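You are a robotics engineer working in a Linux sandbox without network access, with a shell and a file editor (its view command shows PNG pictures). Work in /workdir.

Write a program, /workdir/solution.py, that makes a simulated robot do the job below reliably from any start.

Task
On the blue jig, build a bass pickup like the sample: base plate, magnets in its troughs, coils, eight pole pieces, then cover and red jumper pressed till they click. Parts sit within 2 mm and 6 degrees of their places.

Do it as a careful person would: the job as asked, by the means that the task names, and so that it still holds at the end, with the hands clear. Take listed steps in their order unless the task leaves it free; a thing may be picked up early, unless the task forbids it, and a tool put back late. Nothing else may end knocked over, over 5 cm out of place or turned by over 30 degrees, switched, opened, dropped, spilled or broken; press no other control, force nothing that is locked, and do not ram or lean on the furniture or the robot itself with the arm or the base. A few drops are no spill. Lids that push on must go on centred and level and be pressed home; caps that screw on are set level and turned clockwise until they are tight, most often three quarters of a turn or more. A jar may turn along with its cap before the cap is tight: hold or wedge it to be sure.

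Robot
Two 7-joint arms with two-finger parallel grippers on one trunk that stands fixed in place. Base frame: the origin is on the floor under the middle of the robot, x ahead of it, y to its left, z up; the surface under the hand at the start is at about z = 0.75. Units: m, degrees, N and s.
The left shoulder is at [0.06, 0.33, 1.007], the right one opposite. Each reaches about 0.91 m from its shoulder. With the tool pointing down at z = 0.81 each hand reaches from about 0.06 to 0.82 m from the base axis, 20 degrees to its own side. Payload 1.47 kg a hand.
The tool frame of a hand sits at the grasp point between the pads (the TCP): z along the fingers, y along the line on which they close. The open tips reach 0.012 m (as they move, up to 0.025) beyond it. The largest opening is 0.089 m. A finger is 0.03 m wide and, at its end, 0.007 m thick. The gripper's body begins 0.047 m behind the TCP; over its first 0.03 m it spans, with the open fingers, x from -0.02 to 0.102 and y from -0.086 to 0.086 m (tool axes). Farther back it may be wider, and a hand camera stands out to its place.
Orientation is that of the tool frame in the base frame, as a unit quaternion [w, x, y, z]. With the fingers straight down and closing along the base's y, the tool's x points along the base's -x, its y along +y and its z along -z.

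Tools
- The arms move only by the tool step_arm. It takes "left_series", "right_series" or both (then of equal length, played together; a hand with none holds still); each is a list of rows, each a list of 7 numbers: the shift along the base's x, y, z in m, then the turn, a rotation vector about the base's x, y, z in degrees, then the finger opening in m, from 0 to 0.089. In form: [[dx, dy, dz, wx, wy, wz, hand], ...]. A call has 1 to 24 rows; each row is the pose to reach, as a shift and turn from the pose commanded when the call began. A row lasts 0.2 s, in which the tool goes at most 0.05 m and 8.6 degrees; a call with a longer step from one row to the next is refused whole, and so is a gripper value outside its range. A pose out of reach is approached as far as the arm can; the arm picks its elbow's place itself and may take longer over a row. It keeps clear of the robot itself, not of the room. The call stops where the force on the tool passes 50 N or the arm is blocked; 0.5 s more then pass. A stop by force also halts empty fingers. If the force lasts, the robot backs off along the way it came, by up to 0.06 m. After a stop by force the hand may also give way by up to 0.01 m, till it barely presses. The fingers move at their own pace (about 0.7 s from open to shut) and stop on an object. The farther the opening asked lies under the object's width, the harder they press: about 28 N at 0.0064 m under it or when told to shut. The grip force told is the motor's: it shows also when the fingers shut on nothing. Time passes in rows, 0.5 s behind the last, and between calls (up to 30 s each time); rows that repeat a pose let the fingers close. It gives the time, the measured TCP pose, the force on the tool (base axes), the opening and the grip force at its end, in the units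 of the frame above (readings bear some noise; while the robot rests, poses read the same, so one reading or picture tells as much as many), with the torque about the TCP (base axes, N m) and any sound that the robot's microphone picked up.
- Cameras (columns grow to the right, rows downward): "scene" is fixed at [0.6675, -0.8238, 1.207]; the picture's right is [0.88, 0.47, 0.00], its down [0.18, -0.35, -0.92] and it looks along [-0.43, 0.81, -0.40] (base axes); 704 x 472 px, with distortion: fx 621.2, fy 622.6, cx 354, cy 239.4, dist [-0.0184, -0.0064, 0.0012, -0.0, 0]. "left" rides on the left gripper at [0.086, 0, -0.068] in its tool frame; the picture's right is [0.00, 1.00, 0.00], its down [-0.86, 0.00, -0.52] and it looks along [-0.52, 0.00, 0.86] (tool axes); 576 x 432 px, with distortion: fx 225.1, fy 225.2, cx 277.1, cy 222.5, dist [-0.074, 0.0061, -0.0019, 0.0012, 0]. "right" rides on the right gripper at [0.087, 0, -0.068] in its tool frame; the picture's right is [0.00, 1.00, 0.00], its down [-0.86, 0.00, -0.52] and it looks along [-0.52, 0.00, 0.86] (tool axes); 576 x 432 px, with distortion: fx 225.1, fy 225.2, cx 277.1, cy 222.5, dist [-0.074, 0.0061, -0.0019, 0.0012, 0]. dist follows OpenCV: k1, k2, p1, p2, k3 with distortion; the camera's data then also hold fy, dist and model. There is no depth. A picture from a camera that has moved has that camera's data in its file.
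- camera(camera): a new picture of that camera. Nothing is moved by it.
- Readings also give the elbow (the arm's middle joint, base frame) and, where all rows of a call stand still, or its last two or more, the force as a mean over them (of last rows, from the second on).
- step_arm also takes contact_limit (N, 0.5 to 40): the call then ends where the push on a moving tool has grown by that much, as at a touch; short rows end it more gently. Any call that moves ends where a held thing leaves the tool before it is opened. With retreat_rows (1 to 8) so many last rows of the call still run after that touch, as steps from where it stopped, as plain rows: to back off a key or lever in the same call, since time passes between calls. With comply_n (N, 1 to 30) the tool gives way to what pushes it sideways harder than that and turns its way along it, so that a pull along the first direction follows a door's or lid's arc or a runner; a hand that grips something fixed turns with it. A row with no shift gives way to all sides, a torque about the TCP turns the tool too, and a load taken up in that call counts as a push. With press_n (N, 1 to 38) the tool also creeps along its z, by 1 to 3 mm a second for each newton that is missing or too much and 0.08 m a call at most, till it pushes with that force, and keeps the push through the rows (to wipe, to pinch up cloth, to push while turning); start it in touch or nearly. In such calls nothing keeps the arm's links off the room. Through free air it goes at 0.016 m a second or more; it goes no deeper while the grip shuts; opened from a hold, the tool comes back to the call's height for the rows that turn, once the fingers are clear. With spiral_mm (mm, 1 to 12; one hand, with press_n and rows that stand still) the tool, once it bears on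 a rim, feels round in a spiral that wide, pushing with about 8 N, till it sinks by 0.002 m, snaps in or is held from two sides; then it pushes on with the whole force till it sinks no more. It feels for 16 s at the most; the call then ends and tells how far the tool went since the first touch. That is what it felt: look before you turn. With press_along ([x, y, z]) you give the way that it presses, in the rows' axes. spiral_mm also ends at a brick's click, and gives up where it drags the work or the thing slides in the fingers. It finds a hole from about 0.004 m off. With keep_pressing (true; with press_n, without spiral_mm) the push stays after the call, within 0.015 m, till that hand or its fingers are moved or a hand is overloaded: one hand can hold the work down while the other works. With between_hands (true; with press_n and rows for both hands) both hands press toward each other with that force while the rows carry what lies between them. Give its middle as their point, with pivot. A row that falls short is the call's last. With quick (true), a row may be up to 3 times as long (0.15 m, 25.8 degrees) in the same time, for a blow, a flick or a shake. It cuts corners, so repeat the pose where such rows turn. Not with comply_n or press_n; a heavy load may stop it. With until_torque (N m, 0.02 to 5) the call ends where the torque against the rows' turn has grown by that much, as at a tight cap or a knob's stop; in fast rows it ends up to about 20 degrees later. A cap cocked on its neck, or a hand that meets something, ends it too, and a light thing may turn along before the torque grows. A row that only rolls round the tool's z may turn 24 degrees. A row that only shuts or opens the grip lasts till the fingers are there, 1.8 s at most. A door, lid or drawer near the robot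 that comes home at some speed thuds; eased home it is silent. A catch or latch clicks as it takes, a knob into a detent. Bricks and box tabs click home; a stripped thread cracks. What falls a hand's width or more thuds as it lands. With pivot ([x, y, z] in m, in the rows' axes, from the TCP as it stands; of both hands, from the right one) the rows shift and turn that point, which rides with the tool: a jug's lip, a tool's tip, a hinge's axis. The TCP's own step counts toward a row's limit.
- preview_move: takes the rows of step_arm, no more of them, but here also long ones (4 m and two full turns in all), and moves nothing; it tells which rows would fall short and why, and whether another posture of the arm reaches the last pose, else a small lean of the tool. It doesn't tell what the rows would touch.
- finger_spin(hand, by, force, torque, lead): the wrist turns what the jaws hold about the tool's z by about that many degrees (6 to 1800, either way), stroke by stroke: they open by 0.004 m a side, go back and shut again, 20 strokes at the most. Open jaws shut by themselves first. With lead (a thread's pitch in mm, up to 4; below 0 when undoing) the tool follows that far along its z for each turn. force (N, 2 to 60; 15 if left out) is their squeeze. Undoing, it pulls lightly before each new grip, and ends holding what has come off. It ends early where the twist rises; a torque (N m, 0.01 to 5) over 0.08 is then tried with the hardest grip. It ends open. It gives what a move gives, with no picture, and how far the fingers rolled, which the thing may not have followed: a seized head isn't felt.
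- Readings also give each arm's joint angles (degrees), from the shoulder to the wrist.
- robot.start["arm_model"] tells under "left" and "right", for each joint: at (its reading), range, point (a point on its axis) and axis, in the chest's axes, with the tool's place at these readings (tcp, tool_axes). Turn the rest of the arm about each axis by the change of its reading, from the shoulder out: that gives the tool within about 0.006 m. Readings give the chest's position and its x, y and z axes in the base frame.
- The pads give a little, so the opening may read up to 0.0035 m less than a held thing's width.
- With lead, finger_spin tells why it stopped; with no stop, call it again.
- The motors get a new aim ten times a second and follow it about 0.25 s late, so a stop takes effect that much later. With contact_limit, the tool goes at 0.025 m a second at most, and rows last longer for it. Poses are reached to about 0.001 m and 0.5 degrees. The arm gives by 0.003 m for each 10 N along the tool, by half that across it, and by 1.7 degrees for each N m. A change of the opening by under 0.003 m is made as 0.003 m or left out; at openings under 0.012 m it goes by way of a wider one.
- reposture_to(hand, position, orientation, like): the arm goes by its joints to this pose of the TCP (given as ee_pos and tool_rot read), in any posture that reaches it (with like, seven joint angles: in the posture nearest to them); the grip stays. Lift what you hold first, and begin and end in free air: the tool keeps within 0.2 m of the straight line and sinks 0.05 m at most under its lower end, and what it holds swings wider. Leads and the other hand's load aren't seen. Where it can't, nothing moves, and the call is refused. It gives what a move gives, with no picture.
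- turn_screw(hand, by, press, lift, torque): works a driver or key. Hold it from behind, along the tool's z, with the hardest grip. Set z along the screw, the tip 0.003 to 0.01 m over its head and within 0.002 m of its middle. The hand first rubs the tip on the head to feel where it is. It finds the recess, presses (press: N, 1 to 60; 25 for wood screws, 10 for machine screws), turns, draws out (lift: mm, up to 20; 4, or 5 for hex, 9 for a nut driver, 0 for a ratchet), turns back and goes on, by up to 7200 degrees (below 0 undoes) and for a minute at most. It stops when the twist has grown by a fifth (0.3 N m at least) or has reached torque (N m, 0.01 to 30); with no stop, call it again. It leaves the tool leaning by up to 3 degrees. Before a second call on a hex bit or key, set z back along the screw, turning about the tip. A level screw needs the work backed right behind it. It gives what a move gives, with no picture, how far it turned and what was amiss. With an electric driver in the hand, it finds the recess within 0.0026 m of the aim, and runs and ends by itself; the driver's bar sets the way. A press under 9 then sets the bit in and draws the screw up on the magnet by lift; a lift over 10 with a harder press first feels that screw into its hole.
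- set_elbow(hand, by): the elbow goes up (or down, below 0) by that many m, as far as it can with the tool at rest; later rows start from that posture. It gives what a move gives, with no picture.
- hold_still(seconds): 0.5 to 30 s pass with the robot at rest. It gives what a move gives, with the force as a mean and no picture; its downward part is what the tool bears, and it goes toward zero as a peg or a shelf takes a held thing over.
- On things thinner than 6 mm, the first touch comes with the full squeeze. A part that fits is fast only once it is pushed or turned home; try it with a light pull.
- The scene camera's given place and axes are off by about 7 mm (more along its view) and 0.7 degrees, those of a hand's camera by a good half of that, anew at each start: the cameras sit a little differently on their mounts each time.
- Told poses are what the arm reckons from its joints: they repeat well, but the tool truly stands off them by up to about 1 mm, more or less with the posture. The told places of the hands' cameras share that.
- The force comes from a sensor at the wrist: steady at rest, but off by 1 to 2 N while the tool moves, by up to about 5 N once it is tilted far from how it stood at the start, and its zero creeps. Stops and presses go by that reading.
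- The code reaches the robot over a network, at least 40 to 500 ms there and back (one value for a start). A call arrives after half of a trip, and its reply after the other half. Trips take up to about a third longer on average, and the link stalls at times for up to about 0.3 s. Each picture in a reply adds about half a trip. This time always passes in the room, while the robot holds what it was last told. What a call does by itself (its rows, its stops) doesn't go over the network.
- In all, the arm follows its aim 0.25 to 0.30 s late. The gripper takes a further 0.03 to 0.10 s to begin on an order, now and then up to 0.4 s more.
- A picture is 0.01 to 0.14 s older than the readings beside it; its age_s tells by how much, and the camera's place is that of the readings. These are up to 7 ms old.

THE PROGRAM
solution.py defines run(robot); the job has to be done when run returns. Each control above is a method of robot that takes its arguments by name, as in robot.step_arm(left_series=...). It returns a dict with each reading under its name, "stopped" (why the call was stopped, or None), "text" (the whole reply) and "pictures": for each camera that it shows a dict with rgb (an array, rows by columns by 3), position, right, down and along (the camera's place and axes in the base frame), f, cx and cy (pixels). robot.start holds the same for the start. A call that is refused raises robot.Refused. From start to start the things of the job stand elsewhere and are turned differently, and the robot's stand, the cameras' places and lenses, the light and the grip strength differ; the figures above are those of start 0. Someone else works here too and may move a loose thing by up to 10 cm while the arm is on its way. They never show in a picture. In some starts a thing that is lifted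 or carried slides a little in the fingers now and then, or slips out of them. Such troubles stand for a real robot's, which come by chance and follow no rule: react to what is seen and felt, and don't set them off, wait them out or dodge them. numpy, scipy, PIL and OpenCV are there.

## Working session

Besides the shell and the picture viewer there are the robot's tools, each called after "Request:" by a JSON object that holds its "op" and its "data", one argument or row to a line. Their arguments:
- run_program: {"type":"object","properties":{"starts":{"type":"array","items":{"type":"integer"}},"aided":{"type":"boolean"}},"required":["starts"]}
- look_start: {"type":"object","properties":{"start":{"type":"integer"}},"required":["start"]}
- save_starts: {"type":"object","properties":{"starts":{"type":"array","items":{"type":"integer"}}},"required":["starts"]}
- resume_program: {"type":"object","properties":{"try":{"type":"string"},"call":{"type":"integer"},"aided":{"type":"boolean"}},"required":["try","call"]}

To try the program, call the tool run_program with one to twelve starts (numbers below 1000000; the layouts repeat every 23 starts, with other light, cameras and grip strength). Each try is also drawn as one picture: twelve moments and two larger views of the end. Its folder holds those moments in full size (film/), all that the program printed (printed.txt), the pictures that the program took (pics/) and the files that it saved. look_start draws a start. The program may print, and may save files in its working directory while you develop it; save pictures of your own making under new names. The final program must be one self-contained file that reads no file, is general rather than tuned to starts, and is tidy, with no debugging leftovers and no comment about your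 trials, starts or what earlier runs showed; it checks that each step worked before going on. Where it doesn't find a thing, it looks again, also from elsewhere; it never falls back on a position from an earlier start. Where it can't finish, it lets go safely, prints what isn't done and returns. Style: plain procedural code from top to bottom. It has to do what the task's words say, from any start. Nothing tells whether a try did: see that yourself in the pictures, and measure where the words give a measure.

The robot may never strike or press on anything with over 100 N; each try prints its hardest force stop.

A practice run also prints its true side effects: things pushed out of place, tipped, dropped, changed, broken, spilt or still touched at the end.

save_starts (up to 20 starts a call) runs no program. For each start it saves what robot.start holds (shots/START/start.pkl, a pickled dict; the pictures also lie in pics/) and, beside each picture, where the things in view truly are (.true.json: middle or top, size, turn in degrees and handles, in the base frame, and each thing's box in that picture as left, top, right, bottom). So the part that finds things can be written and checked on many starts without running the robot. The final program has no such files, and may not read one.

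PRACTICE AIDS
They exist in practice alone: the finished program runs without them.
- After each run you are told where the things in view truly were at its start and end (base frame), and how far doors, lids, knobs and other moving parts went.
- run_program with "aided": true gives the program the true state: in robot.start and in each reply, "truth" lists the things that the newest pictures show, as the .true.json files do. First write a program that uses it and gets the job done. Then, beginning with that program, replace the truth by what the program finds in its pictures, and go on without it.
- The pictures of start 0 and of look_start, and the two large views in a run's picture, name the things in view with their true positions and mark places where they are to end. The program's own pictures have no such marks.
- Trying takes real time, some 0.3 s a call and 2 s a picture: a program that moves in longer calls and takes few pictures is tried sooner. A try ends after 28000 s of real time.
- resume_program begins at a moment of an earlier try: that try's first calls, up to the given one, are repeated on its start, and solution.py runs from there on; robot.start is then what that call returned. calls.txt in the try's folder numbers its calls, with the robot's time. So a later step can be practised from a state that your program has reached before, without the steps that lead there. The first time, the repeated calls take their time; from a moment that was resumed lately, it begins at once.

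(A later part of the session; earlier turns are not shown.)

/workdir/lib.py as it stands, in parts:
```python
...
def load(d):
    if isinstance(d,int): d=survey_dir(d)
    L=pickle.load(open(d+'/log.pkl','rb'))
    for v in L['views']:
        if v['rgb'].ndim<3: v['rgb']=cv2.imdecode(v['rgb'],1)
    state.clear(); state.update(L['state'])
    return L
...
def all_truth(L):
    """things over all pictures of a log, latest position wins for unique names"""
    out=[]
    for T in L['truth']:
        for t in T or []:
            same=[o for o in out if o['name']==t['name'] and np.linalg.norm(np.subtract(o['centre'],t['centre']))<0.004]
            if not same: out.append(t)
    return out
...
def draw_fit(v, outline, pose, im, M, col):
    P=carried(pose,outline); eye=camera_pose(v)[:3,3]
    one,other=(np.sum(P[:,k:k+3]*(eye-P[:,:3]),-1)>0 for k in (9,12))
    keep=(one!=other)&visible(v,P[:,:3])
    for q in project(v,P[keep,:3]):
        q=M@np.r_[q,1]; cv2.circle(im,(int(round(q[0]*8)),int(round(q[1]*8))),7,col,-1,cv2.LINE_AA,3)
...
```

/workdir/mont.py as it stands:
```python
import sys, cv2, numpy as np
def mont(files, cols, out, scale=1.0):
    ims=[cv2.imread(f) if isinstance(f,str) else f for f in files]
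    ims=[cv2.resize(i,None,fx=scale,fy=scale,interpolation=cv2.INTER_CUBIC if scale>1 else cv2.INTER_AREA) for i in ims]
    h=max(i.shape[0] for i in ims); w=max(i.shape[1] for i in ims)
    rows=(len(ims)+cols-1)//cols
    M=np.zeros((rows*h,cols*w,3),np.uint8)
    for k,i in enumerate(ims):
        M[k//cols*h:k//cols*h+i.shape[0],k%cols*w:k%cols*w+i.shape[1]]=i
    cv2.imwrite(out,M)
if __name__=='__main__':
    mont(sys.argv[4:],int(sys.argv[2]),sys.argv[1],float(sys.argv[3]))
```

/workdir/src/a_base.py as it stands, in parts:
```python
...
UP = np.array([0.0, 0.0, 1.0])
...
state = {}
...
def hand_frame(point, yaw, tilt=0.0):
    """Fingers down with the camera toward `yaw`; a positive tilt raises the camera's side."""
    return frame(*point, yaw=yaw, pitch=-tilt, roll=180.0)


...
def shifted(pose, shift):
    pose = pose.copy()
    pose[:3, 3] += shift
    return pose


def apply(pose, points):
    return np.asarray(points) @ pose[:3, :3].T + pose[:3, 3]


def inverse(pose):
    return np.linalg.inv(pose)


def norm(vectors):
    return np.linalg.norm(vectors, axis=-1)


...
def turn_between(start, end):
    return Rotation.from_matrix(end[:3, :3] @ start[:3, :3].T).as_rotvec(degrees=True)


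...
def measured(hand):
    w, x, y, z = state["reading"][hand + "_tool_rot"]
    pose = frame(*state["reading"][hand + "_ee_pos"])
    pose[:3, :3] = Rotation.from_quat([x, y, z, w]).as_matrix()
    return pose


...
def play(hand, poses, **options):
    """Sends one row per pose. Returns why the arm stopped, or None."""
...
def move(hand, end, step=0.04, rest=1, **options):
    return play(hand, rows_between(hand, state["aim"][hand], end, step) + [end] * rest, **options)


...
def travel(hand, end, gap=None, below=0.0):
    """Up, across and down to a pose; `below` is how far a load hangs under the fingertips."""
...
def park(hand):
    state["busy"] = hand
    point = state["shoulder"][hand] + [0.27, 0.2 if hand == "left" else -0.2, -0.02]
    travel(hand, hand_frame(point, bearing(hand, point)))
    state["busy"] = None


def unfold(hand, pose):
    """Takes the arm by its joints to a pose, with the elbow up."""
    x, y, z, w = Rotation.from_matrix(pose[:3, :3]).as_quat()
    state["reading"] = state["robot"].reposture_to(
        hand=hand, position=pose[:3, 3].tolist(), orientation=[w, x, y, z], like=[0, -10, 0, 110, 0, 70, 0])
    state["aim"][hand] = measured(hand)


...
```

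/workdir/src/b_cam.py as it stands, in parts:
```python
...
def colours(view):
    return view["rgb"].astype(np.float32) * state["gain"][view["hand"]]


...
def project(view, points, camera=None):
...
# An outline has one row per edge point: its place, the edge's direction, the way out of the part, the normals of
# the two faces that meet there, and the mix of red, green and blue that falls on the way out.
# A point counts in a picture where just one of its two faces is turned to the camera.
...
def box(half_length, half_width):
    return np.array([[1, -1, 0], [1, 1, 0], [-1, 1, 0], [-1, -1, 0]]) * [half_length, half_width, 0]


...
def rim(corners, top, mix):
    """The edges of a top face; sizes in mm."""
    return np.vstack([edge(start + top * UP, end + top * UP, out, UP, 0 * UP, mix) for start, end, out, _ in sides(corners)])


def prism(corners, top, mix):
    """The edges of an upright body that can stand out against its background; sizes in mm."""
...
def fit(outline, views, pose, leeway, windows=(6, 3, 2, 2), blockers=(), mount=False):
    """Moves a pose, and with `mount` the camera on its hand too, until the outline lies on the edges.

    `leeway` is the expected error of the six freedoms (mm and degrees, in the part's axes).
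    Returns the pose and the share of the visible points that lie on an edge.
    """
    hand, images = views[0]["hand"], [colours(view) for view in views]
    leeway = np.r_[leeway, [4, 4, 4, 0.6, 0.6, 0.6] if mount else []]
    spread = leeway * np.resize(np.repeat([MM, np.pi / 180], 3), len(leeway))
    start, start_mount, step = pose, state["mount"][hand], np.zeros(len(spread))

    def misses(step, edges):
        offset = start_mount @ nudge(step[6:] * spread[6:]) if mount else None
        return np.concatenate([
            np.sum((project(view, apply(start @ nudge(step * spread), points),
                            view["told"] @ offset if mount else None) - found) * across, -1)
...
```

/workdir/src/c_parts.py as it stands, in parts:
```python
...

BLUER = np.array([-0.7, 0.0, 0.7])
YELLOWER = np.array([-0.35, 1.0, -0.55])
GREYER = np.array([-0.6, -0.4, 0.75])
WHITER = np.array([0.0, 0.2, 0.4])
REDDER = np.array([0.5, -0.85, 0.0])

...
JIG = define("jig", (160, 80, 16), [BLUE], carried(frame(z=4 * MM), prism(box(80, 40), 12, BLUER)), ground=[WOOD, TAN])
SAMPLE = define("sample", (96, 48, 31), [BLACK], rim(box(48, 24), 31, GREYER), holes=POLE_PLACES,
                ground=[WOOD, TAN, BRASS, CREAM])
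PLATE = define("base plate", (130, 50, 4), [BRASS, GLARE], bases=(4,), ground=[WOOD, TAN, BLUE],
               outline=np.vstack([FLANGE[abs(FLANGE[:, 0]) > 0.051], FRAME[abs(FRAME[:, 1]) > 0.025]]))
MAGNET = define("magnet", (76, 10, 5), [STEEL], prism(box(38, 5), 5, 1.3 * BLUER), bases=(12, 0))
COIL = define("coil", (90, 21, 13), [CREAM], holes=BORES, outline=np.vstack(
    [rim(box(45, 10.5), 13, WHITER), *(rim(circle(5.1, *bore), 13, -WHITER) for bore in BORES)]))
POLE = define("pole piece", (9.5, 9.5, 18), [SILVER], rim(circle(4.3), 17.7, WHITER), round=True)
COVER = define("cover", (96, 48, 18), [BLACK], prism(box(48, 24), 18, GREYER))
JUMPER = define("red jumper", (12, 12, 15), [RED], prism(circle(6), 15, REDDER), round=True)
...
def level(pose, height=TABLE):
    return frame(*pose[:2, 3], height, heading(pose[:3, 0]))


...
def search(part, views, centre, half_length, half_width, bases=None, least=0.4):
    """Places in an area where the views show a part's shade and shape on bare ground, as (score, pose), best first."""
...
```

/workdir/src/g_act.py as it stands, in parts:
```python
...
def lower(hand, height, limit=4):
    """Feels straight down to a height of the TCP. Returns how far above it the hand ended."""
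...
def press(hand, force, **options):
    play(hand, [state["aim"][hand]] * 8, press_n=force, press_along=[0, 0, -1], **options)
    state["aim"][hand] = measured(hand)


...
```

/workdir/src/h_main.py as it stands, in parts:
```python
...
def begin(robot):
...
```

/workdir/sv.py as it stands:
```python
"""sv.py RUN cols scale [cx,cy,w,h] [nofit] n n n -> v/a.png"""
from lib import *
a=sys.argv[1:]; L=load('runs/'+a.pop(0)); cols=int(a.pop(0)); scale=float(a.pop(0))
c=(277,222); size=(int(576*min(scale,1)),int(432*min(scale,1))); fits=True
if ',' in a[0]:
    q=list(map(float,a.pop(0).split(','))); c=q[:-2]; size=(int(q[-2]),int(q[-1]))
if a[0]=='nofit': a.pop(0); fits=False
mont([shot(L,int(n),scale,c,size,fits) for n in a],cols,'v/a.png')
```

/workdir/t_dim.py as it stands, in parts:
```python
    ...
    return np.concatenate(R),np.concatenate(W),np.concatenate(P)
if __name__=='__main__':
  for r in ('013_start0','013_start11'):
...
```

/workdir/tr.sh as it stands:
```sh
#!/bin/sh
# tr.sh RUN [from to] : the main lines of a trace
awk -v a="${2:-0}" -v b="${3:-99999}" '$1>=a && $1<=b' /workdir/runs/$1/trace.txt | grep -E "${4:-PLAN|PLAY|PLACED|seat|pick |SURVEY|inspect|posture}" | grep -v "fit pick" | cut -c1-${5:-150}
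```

```bash
cd /workdir && ./tr.sh 014_start11 0 700 "PLAY|PLACED|seat F|pick F|SURVEY|None|posture|PLAN" | head -40; echo;  ./tr.sh 014_start9 0 1300 "PLAY|PLACED|seat F|pick F|SURVEY|None|posture|fetch" | head -50
```

```text
 129 v27 SURVEY {}
 138 v29 PLAN left direct tilt 0 skew 0 clash 0.0 
 172 v33 PLACED base plate [-0.3 1.0 0.0|0.0 0.0 0.3]
 179 v35 PLAN left direct tilt 0 skew 0 clash 0.0 
 215 v39 PLACED magnet [0.7 -0.5 0.0|0.0 0.0 -0.0]
 222 v41 PLAN left direct tilt 0 skew 0 clash 4.0 
 263 v47 PLACED magnet [-0.2 -0.4 0.0|0.0 0.0 -0.4]
 269 v49 PLAN left direct tilt 0 skew 0 clash 0.0 
 339 v61 seat False
 359 v63 PLAN left direct tilt 0 skew 0 clash 0.0 
 438 v77 seat False
 457 v79 PLAN left direct tilt 0 skew 0 clash 0.0 
 530 v90 seat False
 550 v92 PLAN left direct tilt 0 skew 0 clash 0.0 
 623 v103 seat False
 643 v105 PLAN left direct tilt 0 skew 0 clash 0.0 

 131 v27 SURVEY {}
 176 v33 PLACED base plate [-0.4 0.2 0.0|0.0 0.0 0.2]
 232 v42 PLACED magnet [-1.1 -0.4 0.0|0.0 0.0 -0.4]
 278 v49 PLACED magnet [1.1 0.4 0.0|0.0 0.0 0.3]
 357 v60 seat False
 461 v77 seat False
 557 v90 seat False
 654 v103 seat False
 724 v112 PLACED coil [-0.1 -0.1 0.0|0.0 0.0 -0.2]
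 767 v126 SURVEY {'wide': False}
 816 v133 PLACED coil [-0.6 0.5 0.0|0.0 0.0 0.4]
 831 v135 PLAN right fetch tilt 0 skew 0 clash 0.0 [ 288. -112.   29.]
 916 v145 PLACED pole piece [0.4 -0.1 0.0|0.0 0.0 -0.0]
 988 v158 PLACED pole piece [-0.3 -0.3 0.0|0.0 0.0 -0.0]
1038 v166 PLACED pole piece [0.2 0.5 0.0|0.0 0.0 -0.0]
1104 v176 PLACED pole piece [0.1 0.1 0.0|0.0 0.0 -0.0]
1158 v182 PLACED pole piece [-0.4 1.0 0.0|0.0 0.0 0.0]
1250 v195 seat False
```

```bash
cd /workdir && ./tr.sh 014_start0 143 416 "fit|lower|settle|PLACED" | cut -c1-90; ./tr.sh 014_start0 940 1062 "."; python3 - <<'E'
import pickle
L=pickle.load(open('/workdir/runs/014_start0/log.pkl','rb'))
for k,t in L['texts']: print(t[:420].split('left_ee_pos')[0]); print('--')
print(k)
E
```

```text
 163 v30   lower left 4.32 touch F [0.1 0.3 1. ]
 176 v31   fit line_up 174 [1.7 -0.1 -0.6|-0.1 0.0 -0.0] 1.00
 176 v31   fit line_up 504 [-0.2 -0.2 0.1|0.0 -0.0 0.0] 0.95
 178 v32   fit line_up 174 [-0.3 -0.0 -0.1|-0.1 0.1 -0.0] 1.00
 178 v32   fit line_up 504 [-0.9 -0.1 0.1|-0.0 -0.0 -0.1] 0.92
 180 v33   fit line_up 174 [0.1 0.3 0.0|-0.1 -0.0 0.0] 1.00
 180 v33   fit line_up 504 [-0.1 0.1 0.2|0.0 -0.0 0.0] 1.00
 186 v33   settle [-0.2 0.9 0.3|-0.2 -0.1 0.0]
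 188 v33   lower left 1.94  F [ 0.  -0.3  1.5]
 199 v35   fit placed 504 [0.5 0.4 0.1|0.1 0.0 -0.0] 0.90
 199 v35   fit placed 174 [-0.1 -0.2 -0.0|0.8 -0.3 0.2] 1.00
 199 v35 PLACED base plate [-0.1 -0.2 0.0|0.0 0.0 0.2]
 218 v38   lower left 0.27  F [ 0.1  0.1 -0.1]
 229 v39   fit line_up 180 [2.7 0.2 0.0|-0.0 0.2 0.1] 1.00
 229 v39   fit line_up 678 [0.2 -0.0 0.0|-0.0 0.0 -0.1] 0.87
 232 v40   fit line_up 180 [0.5 -0.1 0.1|0.0 -0.7 -0.1] 0.95
 232 v40   fit line_up 678 [-0.3 -0.0 -0.1|-0.0 0.0 -0.1] 1.00
 236 v40   lower left 2.65 touch F [0.1 0.3 0.2]
 246 v42   fit placed 678 [0.4 0.6 -0.3|-0.1 0.1 -0.1] 0.87
 246 v42   fit placed 180 [0.4 -0.1 0.9|0.1 0.2 -0.1] 0.99
 246 v42 PLACED magnet [0.4 -0.1 0.0|0.0 0.0 -0.1]
 263 v45   lower left 0.06  F [-0.2  0.2 -0.4]
 270 v46   fit line_up 180 [1.2 0.1 0.0|0.0 -0.7 0.1] 0.86
 270 v46   fit line_up 678 [-0.7 -0.0 0.1|-0.0 -0.0 -0.0] 0.76
 272 v47   fit line_up 180 [0.2 0.1 0.1|-0.0 -0.5 0.0] 0.75
 272 v47   fit line_up 678 [-0.4 0.0 0.2|-0.0 -0.0 -0.1] 0.79
 275 v48   fit line_up 180 [0.1 -0.3 0.1|0.0 -0.4 -0.1] 0.68
 275 v48   fit line_up 678 [-0.3 -0.1 0.3|-0.0 -0.0 -0.0] 0.69
 280 v48   settle [-0.5 -0.2 -0.3|0.1 -0.0 -0.2]
 282 v48   lower left 2.58 touch F [-0.2  0.4  0.2]
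 292 v50   fit placed 678 [0.5 0.6 -0.3|-0.2 0.1 -0.1] 0.87
 292 v50   fit placed 180 [-0.5 0.4 1.7|0.2 1.2 0.1] 0.95
 292 v50 PLACED magnet [-0.5 0.4 0.0|0.0 0.0 0.1]
 309 v53   lower left 0.40  F [-0.1  0.2 -0.3]
 317 v54   fit line_up 174 [0.9 0.0 -0.0|-0.0 -0.3 0.1] 0.99
 317 v54   fit line_up 678 [-0.4 -0.0 0.1|-0.0 -0.0 -0.1] 0.78
 319 v55   fit line_up 174 [-0.0 0.0 -0.1|-0.0 -0.1 -0.0] 0.99
 319 v55   fit line_up 678 [0.1 -0.1 0.1|-0.0 -0.0 -0.0] 0.74
 328 v55   lower left 3.61 touch F [-0.1  0.2  0.3]
 338 v57   fit placed 678 [-0.1 0.4 -0.4|-0.0 -0.0 0.0] 0.91
 338 v57   fit placed 174 [0.2 0.3 0.9|-1.2 0.2 -0.1] 0.95
 338 v57 PLACED coil [0.2 0.3 0.0|0.0 0.0 -0.1]
 356 v60   lower left -0.45  F [-0.1 -0.1 -0.3]
 384 v63   lower left 0.38  F [-0.2  0.1 -0.2]
 396 v64   fit line_up 174 [2.2 -0.0 0.3|0.0 0.1 -0.0] 0.99
 396 v64   fit line_up 678 [-0.2 -0.3 0.3|0.0 -0.0 -0.1] 0.81
 398 v65   fit line_up 174 [0.5 -0.0 0.1|0.0 -0.2 0.0] 0.99
 398 v65   fit line_up 678 [0.0 -0.1 0.2|-0.0 -0.0 -0.1] 0.80
 403 v65   settle [0.4 -0.1 0.2|0.0 -0.1 -0.1]
 405 v65   lower left 1.77  F [-0.9  0.4  2.1]
 414 v67   fit placed 678 [-0.0 0.3 0.1|-0.1 -0.1 -0.0] 0.92
 414 v67   fit placed 174 [-0.6 0.1 1.7|-0.8 2.2 -0.0] 0.99
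 414 v67 PLACED coil [-0.6 0.1 0.0|0.0 0.0 -0.0]
 946 v147   refine cover [458.5 -203.6 749.4|0.0 -0.0 68.2] 0.53
 946 v147 inspect cover [ 458. -204.  750.] [458.5 -203.6 749.4|0.0 -0.0 68.2]
 946 v147 PLAN right direct tilt 0 skew 0 clash 0.0 
 956 v148   lower left -0.22  F [-0.1  0.3 -0.3]
 959 v148 pick True gap 48.4 F [ 0.   0.  -0.4]
 962 v149   fit line_up 324 [0.2 -0.5 0.4|-0.0 0.2 -0.1] 0.69
 962 v149   fit line_up 678 [0.3 0.1 -0.1|0.0 -0.0 0.2] 0.99
 964 v150   fit line_up 324 [-1.0 -0.1 1.3|-0.1 1.0 -0.5] 0.68
 964 v150   fit line_up 678 [0.1 -0.2 0.1|0.0 0.0 0.1] 0.98
 967 v151   fit line_up 324 [-0.5 0.4 1.1|-0.1 0.7 -0.3] 0.74
 967 v151   fit line_up 678 [0.2 0.1 0.1|0.0 0.0 0.1] 0.96
 974 v151   settle [-0.1 0.7 0.7|-0.2 0.2 0.1]
 975 v151   lower left 19.44 touch F [ 1.1 -0.8  1.9]
 977 v152   fit line_up 324 [-0.8 0.3 0.9|-0.1 0.8 -0.3] 0.68
 977 v152   fit line_up 678 [0.1 -0.1 0.1|0.0 0.0 0.1] 0.99
 982 v152   settle [0.4 0.8 -0.8|-0.2 0.1 -0.1]
 984 v152   lower left 20.51 touch F [-0.1 -0.4  1.7]
 985 v153   fit line_up 324 [-0.2 -0.1 -0.3|-0.1 0.2 0.0] 0.65
 985 v153   fit line_up 678 [0.0 0.0 -0.1|0.0 -0.0 0.1] 0.96
 991 v153   settle [0.3 0.6 -0.7|-0.6 0.2 0.1]
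 992 v153   lower left 20.46 touch F [-0.1 -0.8  1.7]
 994 v154   fit line_up 324 [0.2 -0.1 -0.2|-0.1 -0.4 0.0] 0.70
 994 v154   fit line_up 678 [-0.0 0.0 0.0|0.0 0.0 0.2] 0.97
 996 v155   fit line_up 324 [0.3 -0.2 0.1|-0.1 -0.2 0.1] 0.70
 996 v155   fit line_up 678 [0.1 -0.1 0.1|0.0 0.0 0.1] 0.95
 998 v156   fit line_up 324 [0.1 0.0 0.0|-0.1 0.1 0.0] 0.72
 998 v156   fit line_up 678 [0.2 -0.0 0.1|0.0 0.0 0.2] 0.99
1004 v156   settle [0.8 0.1 -0.9|-0.1 0.3 -0.6]
1006 v156   lower left 17.18 touch F [-0.5  2.1  0. ]
1007 v157   fit line_up 324 [0.1 0.1 -0.2|-0.0 -0.1 0.0] 0.73
1007 v157   fit line_up 678 [0.2 0.1 0.1|0.0 0.0 0.1] 0.97
1010 v158   fit line_up 324 [0.2 -0.2 -0.4|0.0 -0.2 0.0] 0.73
1010 v158   fit line_up 678 [0.2 -0.1 0.0|0.0 0.0 0.1] 0.97
1012 v159   fit line_up 324 [0.3 -0.1 -0.1|-0.0 -0.2 0.1] 0.73
1012 v159   fit line_up 678 [0.0 -0.1 0.0|0.0 0.0 0.1] 0.98
1019 v159   settle [-0.1 0.3 -0.2|-0.1 -0.6 0.2]
1020 v159   lower left 19.42 touch F [1.3 0.2 2. ]
1022 v160   fit line_up 324 [-0.8 0.2 0.9|-0.1 0.8 -0.2] 0.69
1022 v160   fit line_up 678 [0.3 -0.1 0.1|0.0 0.0 0.2] 0.97
1024 v161   fit line_up 324 [-0.4 0.3 0.4|-0.1 0.4 -0.1] 0.62
1024 v161   fit line_up 678 [0.0 -0.1 0.1|0.0 0.0 0.1] 0.97
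1027 v162   fit line_up 324 [-0.2 0.0 0.1|-0.1 -0.1 0.0] 0.66
1027 v162   fit line_up 678 [0.1 -0.1 0.1|0.0 0.0 0.1] 0.95
1034 v162   settle [0.6 -0.2 -1.1|0.5 0.7 -0.6]
1035 v162   lower left 20.52 touch F [-0.2  0.2  0.4]
1037 v162 seat False
1049 v162   lower left 3.84 touch F [0.2 0.  0.2]
1061 v164   refine cover [462.4 -188.4 750.5|0.0 0.0 89.8] 0.46
1061 v164 inspect cover [ 463. -189.  750.] None
time: 14.3

--
time: 50.4

--
time: 188.4

--
time: 360.2

--
['stopped', 'text', 'time', 'left_ee_pos', 'left_tool_rot', 'left_force', 'left_wrist_torque', 'left_finger_gap', 'left_grip_force', 'left_joint angles', 'left_elbow', 'right_ee_pos', 'right_tool_rot', 'right_force', 'right_wrist_torque', 'right_finger_gap', 'right_grip_force', 'right_joint angles', 'right_elbow', "left joints allow a turn about the tool's z of", 'chest position', 'chest axes', 'stopped in row 3 (left hand)', 'truth', 'pictures']
```

```bash
cd /workdir && python3 - <<'E'
from lib import *
L=load('runs/014_start0')
for k,t in L['texts'][1:2]: print(t[-600:]); print('--')
for n in (35,42,50,57,67,77,145,149,162):
    v=L['views'][n]; print(n,v['tag'])
    for t in L['truth'][n] or []:
        if abs(t['centre'][0]-0.465)<0.04 and abs(t['centre'][1]+0.045)<0.06 and 'jig' not in t['name'] and (n<100 or 'pole' not in t['name']): print('    ',t['name'],t['centre'],t['yaw'],t['tilt'],t['foot_top_z'])
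print([ (t['name'],t['size'],t['foot_top_z']) for t in all_truth(L) if 'sample' in t['name'] or 'rest' in t['name'] or 'rack' in t['name']])
E
python3 sv.py 014_start0 3 2.2 277,270,520,480 146 147 148 149 151 162
```

```text
right_tool_rot: [-0.001, 0.949, -0.314, -0.001]
right_force: [-0.2, 0.2, -0.1]
right_wrist_torque: [-0.04, -0.03, 0.0]
right_finger_gap: 0.0888
right_grip_force: 0.0
right_joint angles: [5.4, -33.6, -35.1, 138.3, -19.5, 71.4, 18.1]
right_elbow: [-0.063, -0.3719, 1.2752]
left joints allow a turn about the tool's z of: [210.0, -210.0]
chest position: [-0.0, -0.0001, 1.0069]
chest axes: [[1.0, 0.0, 0.0], [0.0, 1.0, 0.0], [0.0, 0.0, 1.0]]
stopped in row 8 (left hand): the force on the tool changed by as much as was asked; the commanded pose now lies on the row's line, as far along as the tool got
--
35 look_at
     base plate [0.465, -0.045, 0.772] -90.0 0 [0.766, 0.778]
42 look_at
     base plate [0.466, -0.046, 0.772] -90.0 0 [0.766, 0.778]
     magnet bar [0.476, -0.045, 0.77] 90.0 0 [0.768, 0.773]
50 look_at
     base plate [0.466, -0.046, 0.772] -90.0 0 [0.766, 0.778]
     magnet bar [0.476, -0.045, 0.77] 90.0 0 [0.768, 0.773]
     magnet bar [0.454, -0.044, 0.772] -90.0 2 [0.768, 0.776]
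57 look_at
     base plate [0.465, -0.045, 0.772] -90.0 0 [0.766, 0.778]
     magnet bar [0.476, -0.044, 0.77] 90.0 0 [0.768, 0.773]
     magnet bar [0.454, -0.043, 0.772] -89.0 2 [0.768, 0.776]
     wound coil [0.477, -0.045, 0.779] 90.0 0 [0.773, 0.786]
67 look_at
     base plate [0.465, -0.045, 0.772] -90.0 0 [0.766, 0.778]
     magnet bar [0.476, -0.044, 0.77] 90.0 0 [0.768, 0.773]
     wound coil [0.454, -0.044, 0.781] 90.0 2 [0.773, 0.789]
     magnet bar [0.454, -0.044, 0.772] -89.0 2 [0.768, 0.776]
     wound coil [0.477, -0.045, 0.779] 90.0 0 [0.773, 0.786]
77 look_at
     base plate [0.465, -0.045, 0.772] -90.0 0 [0.766, 0.778]
     magnet bar [0.476, -0.044, 0.77] 91.0 0 [0.768, 0.773]
     wound coil [0.453, -0.045, 0.781] 91.0 2 [0.773, 0.789]
     magnet bar [0.453, -0.044, 0.772] -89.0 2 [0.768, 0.775]
     wound coil [0.476, -0.044, 0.779] 90.0 0 [0.773, 0.786]
     pole piece [0.476, -0.015, 0.782] 99.0 0 [0.773, 0.791]
145 look_at
     base plate [0.465, -0.045, 0.772] -90.0 0 [0.766, 0.778]
     magnet bar [0.475, -0.045, 0.77] 90.0 0 [0.768, 0.773]
     wound coil [0.453, -0.045, 0.781] 89.0 2 [0.773, 0.789]
     magnet bar [0.453, -0.044, 0.772] -91.0 2 [0.768, 0.775]
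     wound coil [0.476, -0.046, 0.779] 90.0 0 [0.773, 0.786]
149 line_up
     base plate [0.465, -0.045, 0.772] -90.0 0 [0.766, 0.778]
     magnet bar [0.475, -0.045, 0.77] 90.0 0 [0.768, 0.773]
     wound coil [0.453, -0.045, 0.781] 89.0 2 [0.773, 0.789]
     magnet bar [0.453, -0.044, 0.772] -91.0 2 [0.768, 0.775]
     wound coil [0.476, -0.046, 0.779] 90.0 0 [0.773, 0.786]
     pickup cover [0.464, -0.044, 0.804] -90.0 0 [0.795, 0.813]
162 line_up
     base plate [0.465, -0.046, 0.772] -90.0 0 [0.766, 0.778]
     magnet bar [0.475, -0.045, 0.77] 91.0 0 [0.768, 0.773]
     wound coil [0.454, -0.046, 0.781] 91.0 2 [0.773, 0.789]
     magnet bar [0.454, -0.045, 0.772] -90.0 2 [0.768, 0.775]
     wound coil [0.475, -0.045, 0.779] 91.0 0 [0.773, 0.786]
     pickup cover [0.463, -0.047, 0.8] -88.0 3 [0.789, 0.812]
[('mounted sample', [0.136, 0.09, 0.034], [0.75, 0.784]), ('pole rack', [0.135, 0.07, 0.009], [0.75, 0.759]), ('parts rest', [0.06, 0.2, 0.012], [0.75, 0.762])]
```

View /workdir/v/a.png

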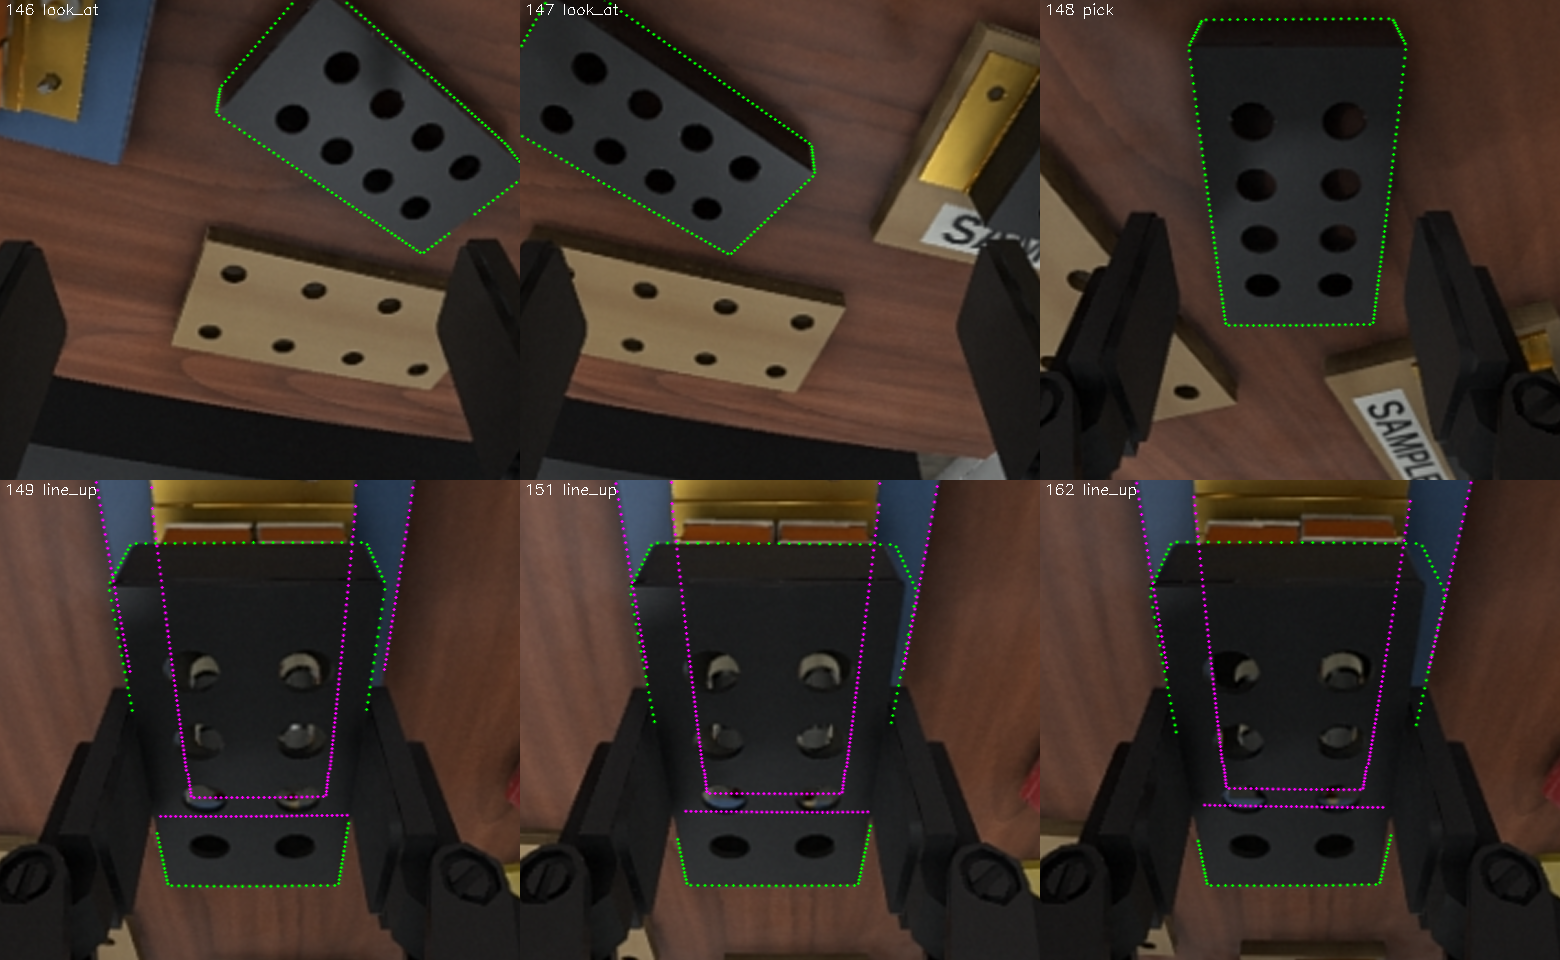

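```bash
cd /workdir && cat src/a_base.py src/b_cam.py src/c_parts.py src/d_bench.py src/g_act.py src/h_main.py > solution.py && cat >> solution.py <<'E'

def run(robot):
    begin(robot)
    out=[]
    def rec(tag):
        m=measured(hand); out.append((tag,hand,state["aim"][hand].copy(),m,state["reading"][hand+"_joint angles"]))
    for hand,pt,yaw in (("left",[0.465,-0.03,0.86],90),("right",[0.66,-0.05,0.86],-90)):
        unfold(hand, hand_frame(state["shoulder"][hand]+[0.42,0,0.0],0,10))
        g=hand_frame(pt,yaw)
        travel(hand,g,0.02); rec("arrive")
        for i in range(4): play(hand,[g]*2); rec("hold")
        for i in range(10): play(hand,[shifted(g,[0.0003*(i+1),0,0])]*2); rec("xstep")
        for i in range(10): play(hand,[shifted(g,[0.003-0.0003*(i+1),0,0])]*2); rec("xback")
        for i in range(10): play(hand,[shifted(g,[0,0,-0.001*(i+1)])]*2); rec("zstep")
        for i in range(4):
            move(hand,g,rest=2); rec("up")
            lower(hand,g[2,3]-0.012); rec("lower")
        for i in range(4):
            move(hand,g,rest=2); rec("up")
            move(hand,shifted(g,-0.012*UP),step=0.002,rest=0); rec("slow0")
        for i in range(4):
            move(hand,g,rest=2); rec("up")
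            move(hand,shifted(g,-0.012*UP),step=0.004,rest=8); rec("rest8")
        park(hand)
    import pickle; pickle.dump(out,open("out.pkl","wb"))
E
```

```text
(no output)
```

Request:
{"op": "run_program", "data": {
  "starts": [0],
  "aided": true
}}

```text
start 0: the program ran to its end; ended at 227 s after 122 calls; force stops 0; side effects: none; picture: runs/015_start0/film.png
truly, at the start (base frame, m): base plate middle [0.387, 0.413, 0.756], turned 81.0 degrees; magnet bar middle [0.432, 0.135, 0.764], turned -92.0 degrees; wound coil middle [0.527, 0.298, 0.756], turned -78.0 degrees; magnet bar middle [0.384, 0.134, 0.764], turned -87.0 degrees; wound coil middle [0.425, 0.241, 0.756], turned -176.0 degrees; pole piece middle [0.305, -0.096, 0.759], turned 104.0 degrees; pole piece middle [0.361, -0.374, 0.759], turned -117.0 degrees; pole piece middle [0.391, 0.06, 0.759], turned -154.0 degrees; pole piece middle [0.652, -0.154, 0.759], turned -129.0 degrees; pole piece middle [0.39, -0.129, 0.759], turned 106.0 degrees; pole piece middle [0.539, -0.091, 0.759], turned 91.0 degrees; pole piece middle [0.356, 0.063, 0.759], turned -21.0 degrees; pole piece middle [0.543, -0.037, 0.759], turned 125.0 degrees; pickup cover middle [0.46, -0.204, 0.759], turned -112.0 degrees; red jumper middle [0.312, 0.076, 0.756], turned 75.0 degrees; cross screwdriver middle [0.595, 0.22, 0.765], turned -97.0 degrees
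truly, at the end (base frame, m): base plate middle [0.387, 0.413, 0.756], turned 81.0 degrees; magnet bar middle [0.432, 0.135, 0.764], turned -92.0 degrees; wound coil middle [0.527, 0.298, 0.756], turned -78.0 degrees; magnet bar middle [0.384, 0.134, 0.764], turned -87.0 degrees; wound coil middle [0.425, 0.241, 0.756], turned -176.0 degrees; pole piece middle [0.305, -0.096, 0.759], turned 104.0 degrees; pole piece middle [0.361, -0.374, 0.759], turned -117.0 degrees; pole piece middle [0.391, 0.06, 0.759], turned -154.0 degrees; pole piece middle [0.652, -0.154, 0.759], turned -129.0 degrees; pole piece middle [0.39, -0.129, 0.759], turned 106.0 degrees; pole piece middle [0.539, -0.091, 0.759], turned 91.0 degrees; pole piece middle [0.356, 0.063, 0.759], turned -21.0 degrees; pole piece middle [0.543, -0.037, 0.759], turned 125.0 degrees; pickup cover middle [0.46, -0.204, 0.759], turned -112.0 degrees; red jumper middle [0.312, 0.076, 0.756], turned 75.0 degrees; mounted sample middle [0.48, -0.36, 0.767], turned -90.0 degrees
```

```bash
cd /workdir && python3 - <<'E'
from lib import *
o=pickle.load(open(sorted(glob.glob('runs/*/out.pkl'))[-1],'rb'))
last=None
for tag,hand,a,m,J in o:
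    if (tag,hand)!=last and tag not in('lower','slow0','rest8'): print(); print(hand,tag,end=': ')
    if tag in('lower','slow0','rest8'): print(tag,end=' ')
    last=(tag,hand)
    print('(%.2f %.2f %.2f)'%tuple((m[:3,3]-a[:3,3])*1000),end=' ')
E
```

```text
left arrive: (-0.50 -0.50 0.50) 
left hold: (-0.40 -0.40 0.70) (-0.50 -0.40 0.70) (-0.40 -0.40 0.70) (-0.50 -0.40 0.70) 
left xstep: (-0.10 0.40 0.70) (-0.50 0.30 0.70) (-0.80 0.30 0.70) (-1.10 0.30 0.70) (-0.40 0.40 0.50) (-0.10 -0.30 0.70) (-0.50 -0.30 0.70) (0.10 0.20 0.60) (-0.30 0.20 0.60) (-0.60 0.20 0.60) 
left xback: (-0.30 0.20 0.60) (-0.00 0.20 0.60) (0.30 0.20 0.60) (0.10 -0.20 0.60) (0.40 -0.20 0.60) (0.00 0.60 0.40) (-0.80 -0.10 0.50) (-0.40 -0.10 0.60) (-0.10 -0.10 0.60) (0.20 -0.10 0.60) 
left zstep: (0.10 0.10 0.60) (0.30 0.10 0.50) (0.10 0.20 0.40) (0.20 0.00 0.60) (0.00 -0.10 0.50) (0.20 -0.20 0.40) (-0.20 0.00 0.40) (0.00 -0.10 0.60) (0.00 -0.10 0.40) (0.30 0.00 0.50) 
left up: (-0.50 0.40 0.90) lower (0.20 0.50 0.40) 
left up: (0.00 -0.30 1.00) lower (-0.10 0.70 0.60) 
left up: (0.00 -0.10 0.70) lower (0.10 0.40 0.10) 
left up: (-0.80 0.50 0.80) lower (-0.40 -0.10 0.30) 
left up: (-0.30 0.30 0.60) slow0 (-0.60 -0.40 -0.20) 
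left up: (-0.40 0.00 0.20) slow0 (-0.50 0.20 0.00) 
left up: (-0.20 0.00 0.70) slow0 (-0.50 0.20 -0.10) 
left up: (-0.40 0.00 0.60) slow0 (-1.00 0.50 -0.10) 
left up: (-0.30 -0.30 0.70) rest8 (-0.50 -0.30 0.40) 
left up: (-1.00 -0.10 0.70) rest8 (-0.40 -0.10 0.30) 
left up: (-0.30 -0.10 0.20) rest8 (-0.10 0.00 0.60) 
left up: (-0.60 0.40 0.90) rest8 (-0.20 0.40 0.50) 
right arrive: (-0.20 0.70 -0.70) 
right hold: (-0.30 0.50 -0.70) (-0.30 0.50 -0.80) (-0.30 0.50 -0.80) (-0.30 0.50 -0.80) 
right xstep: (-0.60 0.50 -0.80) (-0.90 0.50 -0.80) (0.20 0.30 -0.70) (-0.20 0.30 -0.70) (-0.50 0.30 -0.70) (-0.80 0.30 -0.70) (0.10 0.60 -0.70) (-0.30 0.50 -0.80) (-0.60 0.50 -0.80) (-0.70 0.60 -0.70) 
right xback: (-0.50 0.80 -0.50) (-0.20 0.80 -0.50) (-0.60 0.20 -0.60) (-0.20 0.20 -0.50) (0.10 0.20 -0.50) (0.40 0.20 -0.50) (-0.60 0.70 -0.50) (-0.30 0.70 -0.50) (0.00 0.70 -0.50) (0.30 0.70 -0.50) 
right zstep: (-0.40 0.20 -0.30) (-0.70 0.10 -0.70) (-0.70 0.20 -0.70) (-0.70 0.40 -0.40) (-0.30 0.50 -0.40) (-0.60 0.50 -0.60) (-0.40 0.50 -0.50) (-0.30 0.40 -0.40) (-0.50 0.30 -0.50) (-0.30 0.30 -0.30) 
right up: (-0.30 0.40 0.20) lower (-0.10 0.40 -0.80) 
right up: (-0.20 0.30 -0.20) lower (-0.10 0.20 0.00) 
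right up: (-0.80 -0.10 -0.30) lower (-0.40 -0.10 0.00) 
right up: (-0.90 0.60 -0.80) lower (-0.20 1.00 0.30) 
right up: (-0.60 0.70 -0.70) slow0 (-0.10 0.60 -0.60) 
right up: (-0.60 0.40 -0.40) slow0 (-0.10 0.50 -0.40) 
right up: (-0.60 0.00 0.10) slow0 (-0.20 0.20 -0.60) 
right up: (-0.30 0.20 -0.60) slow0 (0.10 0.40 -0.50) 
right up: (-0.30 0.40 -0.40) rest8 (0.00 0.50 0.20) 
right up: (-0.60 0.40 0.00) rest8 (-0.50 0.60 0.10) 
right up: (-0.40 0.50 -0.70) rest8 (-0.30 0.50 -0.20) 
right up: (-0.70 0.50 -0.40) rest8 (-0.70 0.60 -0.30) 
```

```bash
cd /workdir
cat > ed.py <<'E'
def sub(path, old, new, count=1):
    s=open('/workdir/'+path).read()
    assert old in s, (path, old)
    open('/workdir/'+path,'w').write(s.replace(old,new,count))
def redef(path, name, text):
    """replace a top-level function"""
    import re
    s=open('/workdir/'+path).read()
    m=re.search(r'^def %s\(.*?(?=^\S|\Z)'%name, s, re.S|re.M) 
    m=re.search(r'^def %s\(.*?\n(?=\n\n|\Z)'%name, s, re.S|re.M)
    assert m, name
    open('/workdir/'+path,'w').write(s[:m.start()]+text.strip('\n')+'\n'+s[m.end():] if text.strip() else s[:m.start()]+s[m.end()+2:])
E
python3 - <<'E'
from ed import *
b='src/b_cam.py'
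sub(b,'''    hand, images = views[0]["hand"], [colours(view) for view in views]
''','''    hand = views[0]["hand"]
    images = [np.dstack([rgb, np.abs(rgb[..., 0] - rgb[..., 2])]) for rgb in map(colours, views)]
''')
sub(b,'the mix of red, green and blue that falls','the mix of red, green, blue and colourfulness that falls')
c='src/c_parts.py'
sub(c,'''BLUER = np.array([-0.7, 0.0, 0.7])
YELLOWER = np.array([-0.35, 1.0, -0.55])
GREYER = np.array([-0.6, -0.4, 0.75])
WHITER = np.array([0.0, 0.2, 0.4])
REDDER = np.array([0.5, -0.85, 0.0])''','''BLUER = np.array([-0.7, 0.0, 0.7, 0.0])
YELLOWER = np.array([-0.35, 1.0, -0.55, 0.0])
GREYER = np.array([0.0, 0.0, 0.0, -1.0])
BLACKER = np.array([-0.1, -0.1, -0.1, -0.9])
WHITER = np.array([0.0, 0.2, 0.4, 0.0])
REDDER = np.array([0.5, -0.85, 0.0, 0.0])''')
sub(c,'5, 1.3 * BLUER)','5, GREYER)')
sub(c,'prism(box(48, 24), 18, GREYER)','prism(box(48, 24), 18, BLACKER)')
sub(c,'rim(box(48, 24), 31, GREYER)','None')
E
cat > t_pl.py <<'E'
from lib import *
def anchored(view, blockers=()):
    jig=state['jig'][view['hand']]
    seen,share=fit(JIG['outline'],[view],jig,(1.5,1.5,0.7,0.2,0.2,0.4),(5,3,2,2),blockers)
    return {**view,'told':jig@inverse(seen)@view['told']}
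def cases(runs,who='placed'):
    for r in runs:
        L=load('runs/'+r); F=[f for f in L['fits'] if f[0]==who]
        for f0,f1 in zip(F[::2],F[1::2]):
            yield r,L,f0,f1
NAMES={180:('magnet bar',MAGNET),76:('pole piece',POLE),16:('pole piece',POLE)}
def kind(o):
    if len(o)==180: return 'magnet bar',MAGNET
    if len(o)<30: return 'pole piece',POLE
    if len(o)==324: return 'pickup cover',COVER
    return ('wound coil',COIL) if o[:,2].max()>0.01 else ('base plate',PLATE)
def truth_near(L,n,name,p):
    T=[t for t in L['truth'][n] if t['name']==name]
    return min(T,key=lambda t:norm(np.subtract(t['centre'][:2],p[:2,3])))
if __name__=='__main__':
  rows=[]
  for r,L,f0,f1 in cases(['014_start0','014_start2','014_start9','014_start11']):
    name,part=kind(f1[2]); vs=[anchored(L['views'][n]) for n in f1[1]]; jig=state['jig'][vs[0]['hand']]
    t=truth_near(L,f1[1][-1],name,f1[4]); spin=0.01 if part['round'] else 2
    p,s=fit(part['outline'],vs,f1[3],(2,2,2,spin/2,spin,spin),(5,3,2,2))
    rel=inverse(jig)@p
    rows.append((name,r[4:],f1[1][0],'z %.1f'%(rel[2,3]*1000),'roll/pitch',np.round(turn_between(level(rel,0),rel)[:2],1),'%.2f'%s,'| true',t['foot_top_z'],t['tilt']))
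  for x in sorted(rows,key=lambda x:x[0]): print(*x)
E
python3 t_pl.py
```

```text
base plate start0 34 z 15.6 roll/pitch [0.5 0.4] 1.00 | true [0.766, 0.778] 0
base plate start2 32 z 16.0 roll/pitch [0.5 0.1] 0.98 | true [0.766, 0.778] 0
base plate start9 32 z 16.9 roll/pitch [ 0.3 -0.3] 0.92 | true [0.766, 0.778] 0
base plate start11 32 z 17.4 roll/pitch [ 0.6 -0.5] 0.90 | true [0.766, 0.778] 0
magnet bar start0 41 z 19.2 roll/pitch [-0.  -0.4] 0.97 | true [0.768, 0.773] 0
magnet bar start0 49 z 19.8 roll/pitch [0.  1.9] 0.97 | true [0.768, 0.776] 2
magnet bar start2 39 z 17.7 roll/pitch [ 0.3 -0.7] 0.54 | true [0.768, 0.773] 0
magnet bar start2 47 z 17.9 roll/pitch [0.5 0.1] 0.62 | true [0.768, 0.773] 0
magnet bar start9 41 z 21.9 roll/pitch [-0.   0.8] 0.66 | true [0.768, 0.776] 2
magnet bar start9 48 z 20.0 roll/pitch [ 0.  -1.8] 0.99 | true [0.768, 0.776] 2
magnet bar start11 38 z 24.1 roll/pitch [ 0.3 -0.7] 0.46 | true [0.77, 0.775] 0
magnet bar start11 46 z 16.8 roll/pitch [0.3 0.9] 0.73 | true [0.768, 0.773] 0
pole piece start0 76 z 23.9 roll/pitch [-0.1 -0. ] 0.97 | true [0.773, 0.791] 0
pole piece start0 88 z 22.8 roll/pitch [-0.  0.] 0.69 | true [0.773, 0.791] 0
pole piece start0 94 z 22.6 roll/pitch [-0.1  0.1] 0.66 | true [0.773, 0.791] 0
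pole piece start0 102 z 24.2 roll/pitch [-0.1 -0. ] 0.72 | true [0.773, 0.791] 0
pole piece start0 109 z 24.7 roll/pitch [-0.1  0.1] 0.81 | true [0.775, 0.793] 2
pole piece start0 115 z 24.4 roll/pitch [-0.  0.] 0.78 | true [0.774, 0.793] 2
pole piece start0 129 z 24.4 roll/pitch [-0.1  0. ] 0.69 | true [0.774, 0.792] 2
pole piece start0 144 z 24.0 roll/pitch [-0.1  0. ] 0.75 | true [0.773, 0.791] 2
pole piece start9 144 z 22.9 roll/pitch [-0.   0.1] 0.50 | true [0.773, 0.791] 0
pole piece start9 157 z 23.5 roll/pitch [-0.1  0. ] 0.50 | true [0.773, 0.791] 0
pole piece start9 165 z 22.8 roll/pitch [-0.1 -0. ] 0.56 | true [0.773, 0.791] 0
pole piece start9 175 z 21.8 roll/pitch [-0.1  0. ] 0.69 | true [0.773, 0.791] 0
pole piece start9 181 z 23.8 roll/pitch [-0.1 -0.2] 0.59 | true [0.773, 0.791] 2
pole piece start9 202 z 23.1 roll/pitch [-0.1 -0.2] 0.59 | true [0.774, 0.792] 2
pole piece start9 221 z 24.1 roll/pitch [-0.  -0.2] 0.69 | true [0.774, 0.793] 2
pole piece start9 230 z 23.2 roll/pitch [-0.  -0.1] 0.66 | true [0.775, 0.793] 2
wound coil start0 56 z 23.8 roll/pitch [-1.4  0.3] 0.95 | true [0.773, 0.786] 0
wound coil start0 66 z 24.2 roll/pitch [-1.   2.3] 0.99 | true [0.773, 0.789] 2
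wound coil start2 57 z 23.8 roll/pitch [-0.8 -0.2] 0.99 | true [0.773, 0.786] 0
wound coil start2 64 z 24.1 roll/pitch [0.3 0. ] 1.00 | true [0.773, 0.786] 0
wound coil start9 111 z 27.1 roll/pitch [-0.2 -1.3] 0.89 | true [0.773, 0.786] 0
wound coil start9 132 z 25.0 roll/pitch [-0.7 -2. ] 0.98 | true [0.773, 0.789] 2
```

```bash
cd /workdir && cat > t_pv.py <<'E'
from t_pl import *
want=[(a.split(':')[0],int(a.split(':')[1])) for a in sys.argv[1:]]
ims=[]
for r,L,f0,f1 in cases(sorted({w[0] for w in want})):
    if (r,f1[1][0]) not in want: continue
    name,part=kind(f1[2]); vs=[anchored(L['views'][n]) for n in f1[1]]; spin=0.01 if part['round'] else 2
    p,s=fit(part['outline'],vs,f1[3],(2,2,2,spin/2,spin,spin),(5,3,2,2))
    for v in vs:
        px=project(v,apply(p,[[0,0,0.005]]))[0]; scale=3.2; size=(400,400)
        M=np.array([[scale,0,size[0]/2-scale*px[0]],[0,scale,size[1]/2-scale*px[1]]],float)
        im=cv2.warpAffine(v['rgb'][...,::-1].copy(),M,size,flags=cv2.INTER_CUBIC)
        draw_fit(v,part['outline'],p,im,M,(0,255,0)); cv2.putText(im,'%s %d'%(r,v['n']),(4,14),0,0.5,(255,255,255),1); ims.append(im)
mont(ims,4,'v/a.png')
E
python3 t_pv.py 014_start2:39 014_start9:41 014_start11:38 014_start11:46 014_start9:111 014_start9:175
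```

```text
(no output)
```

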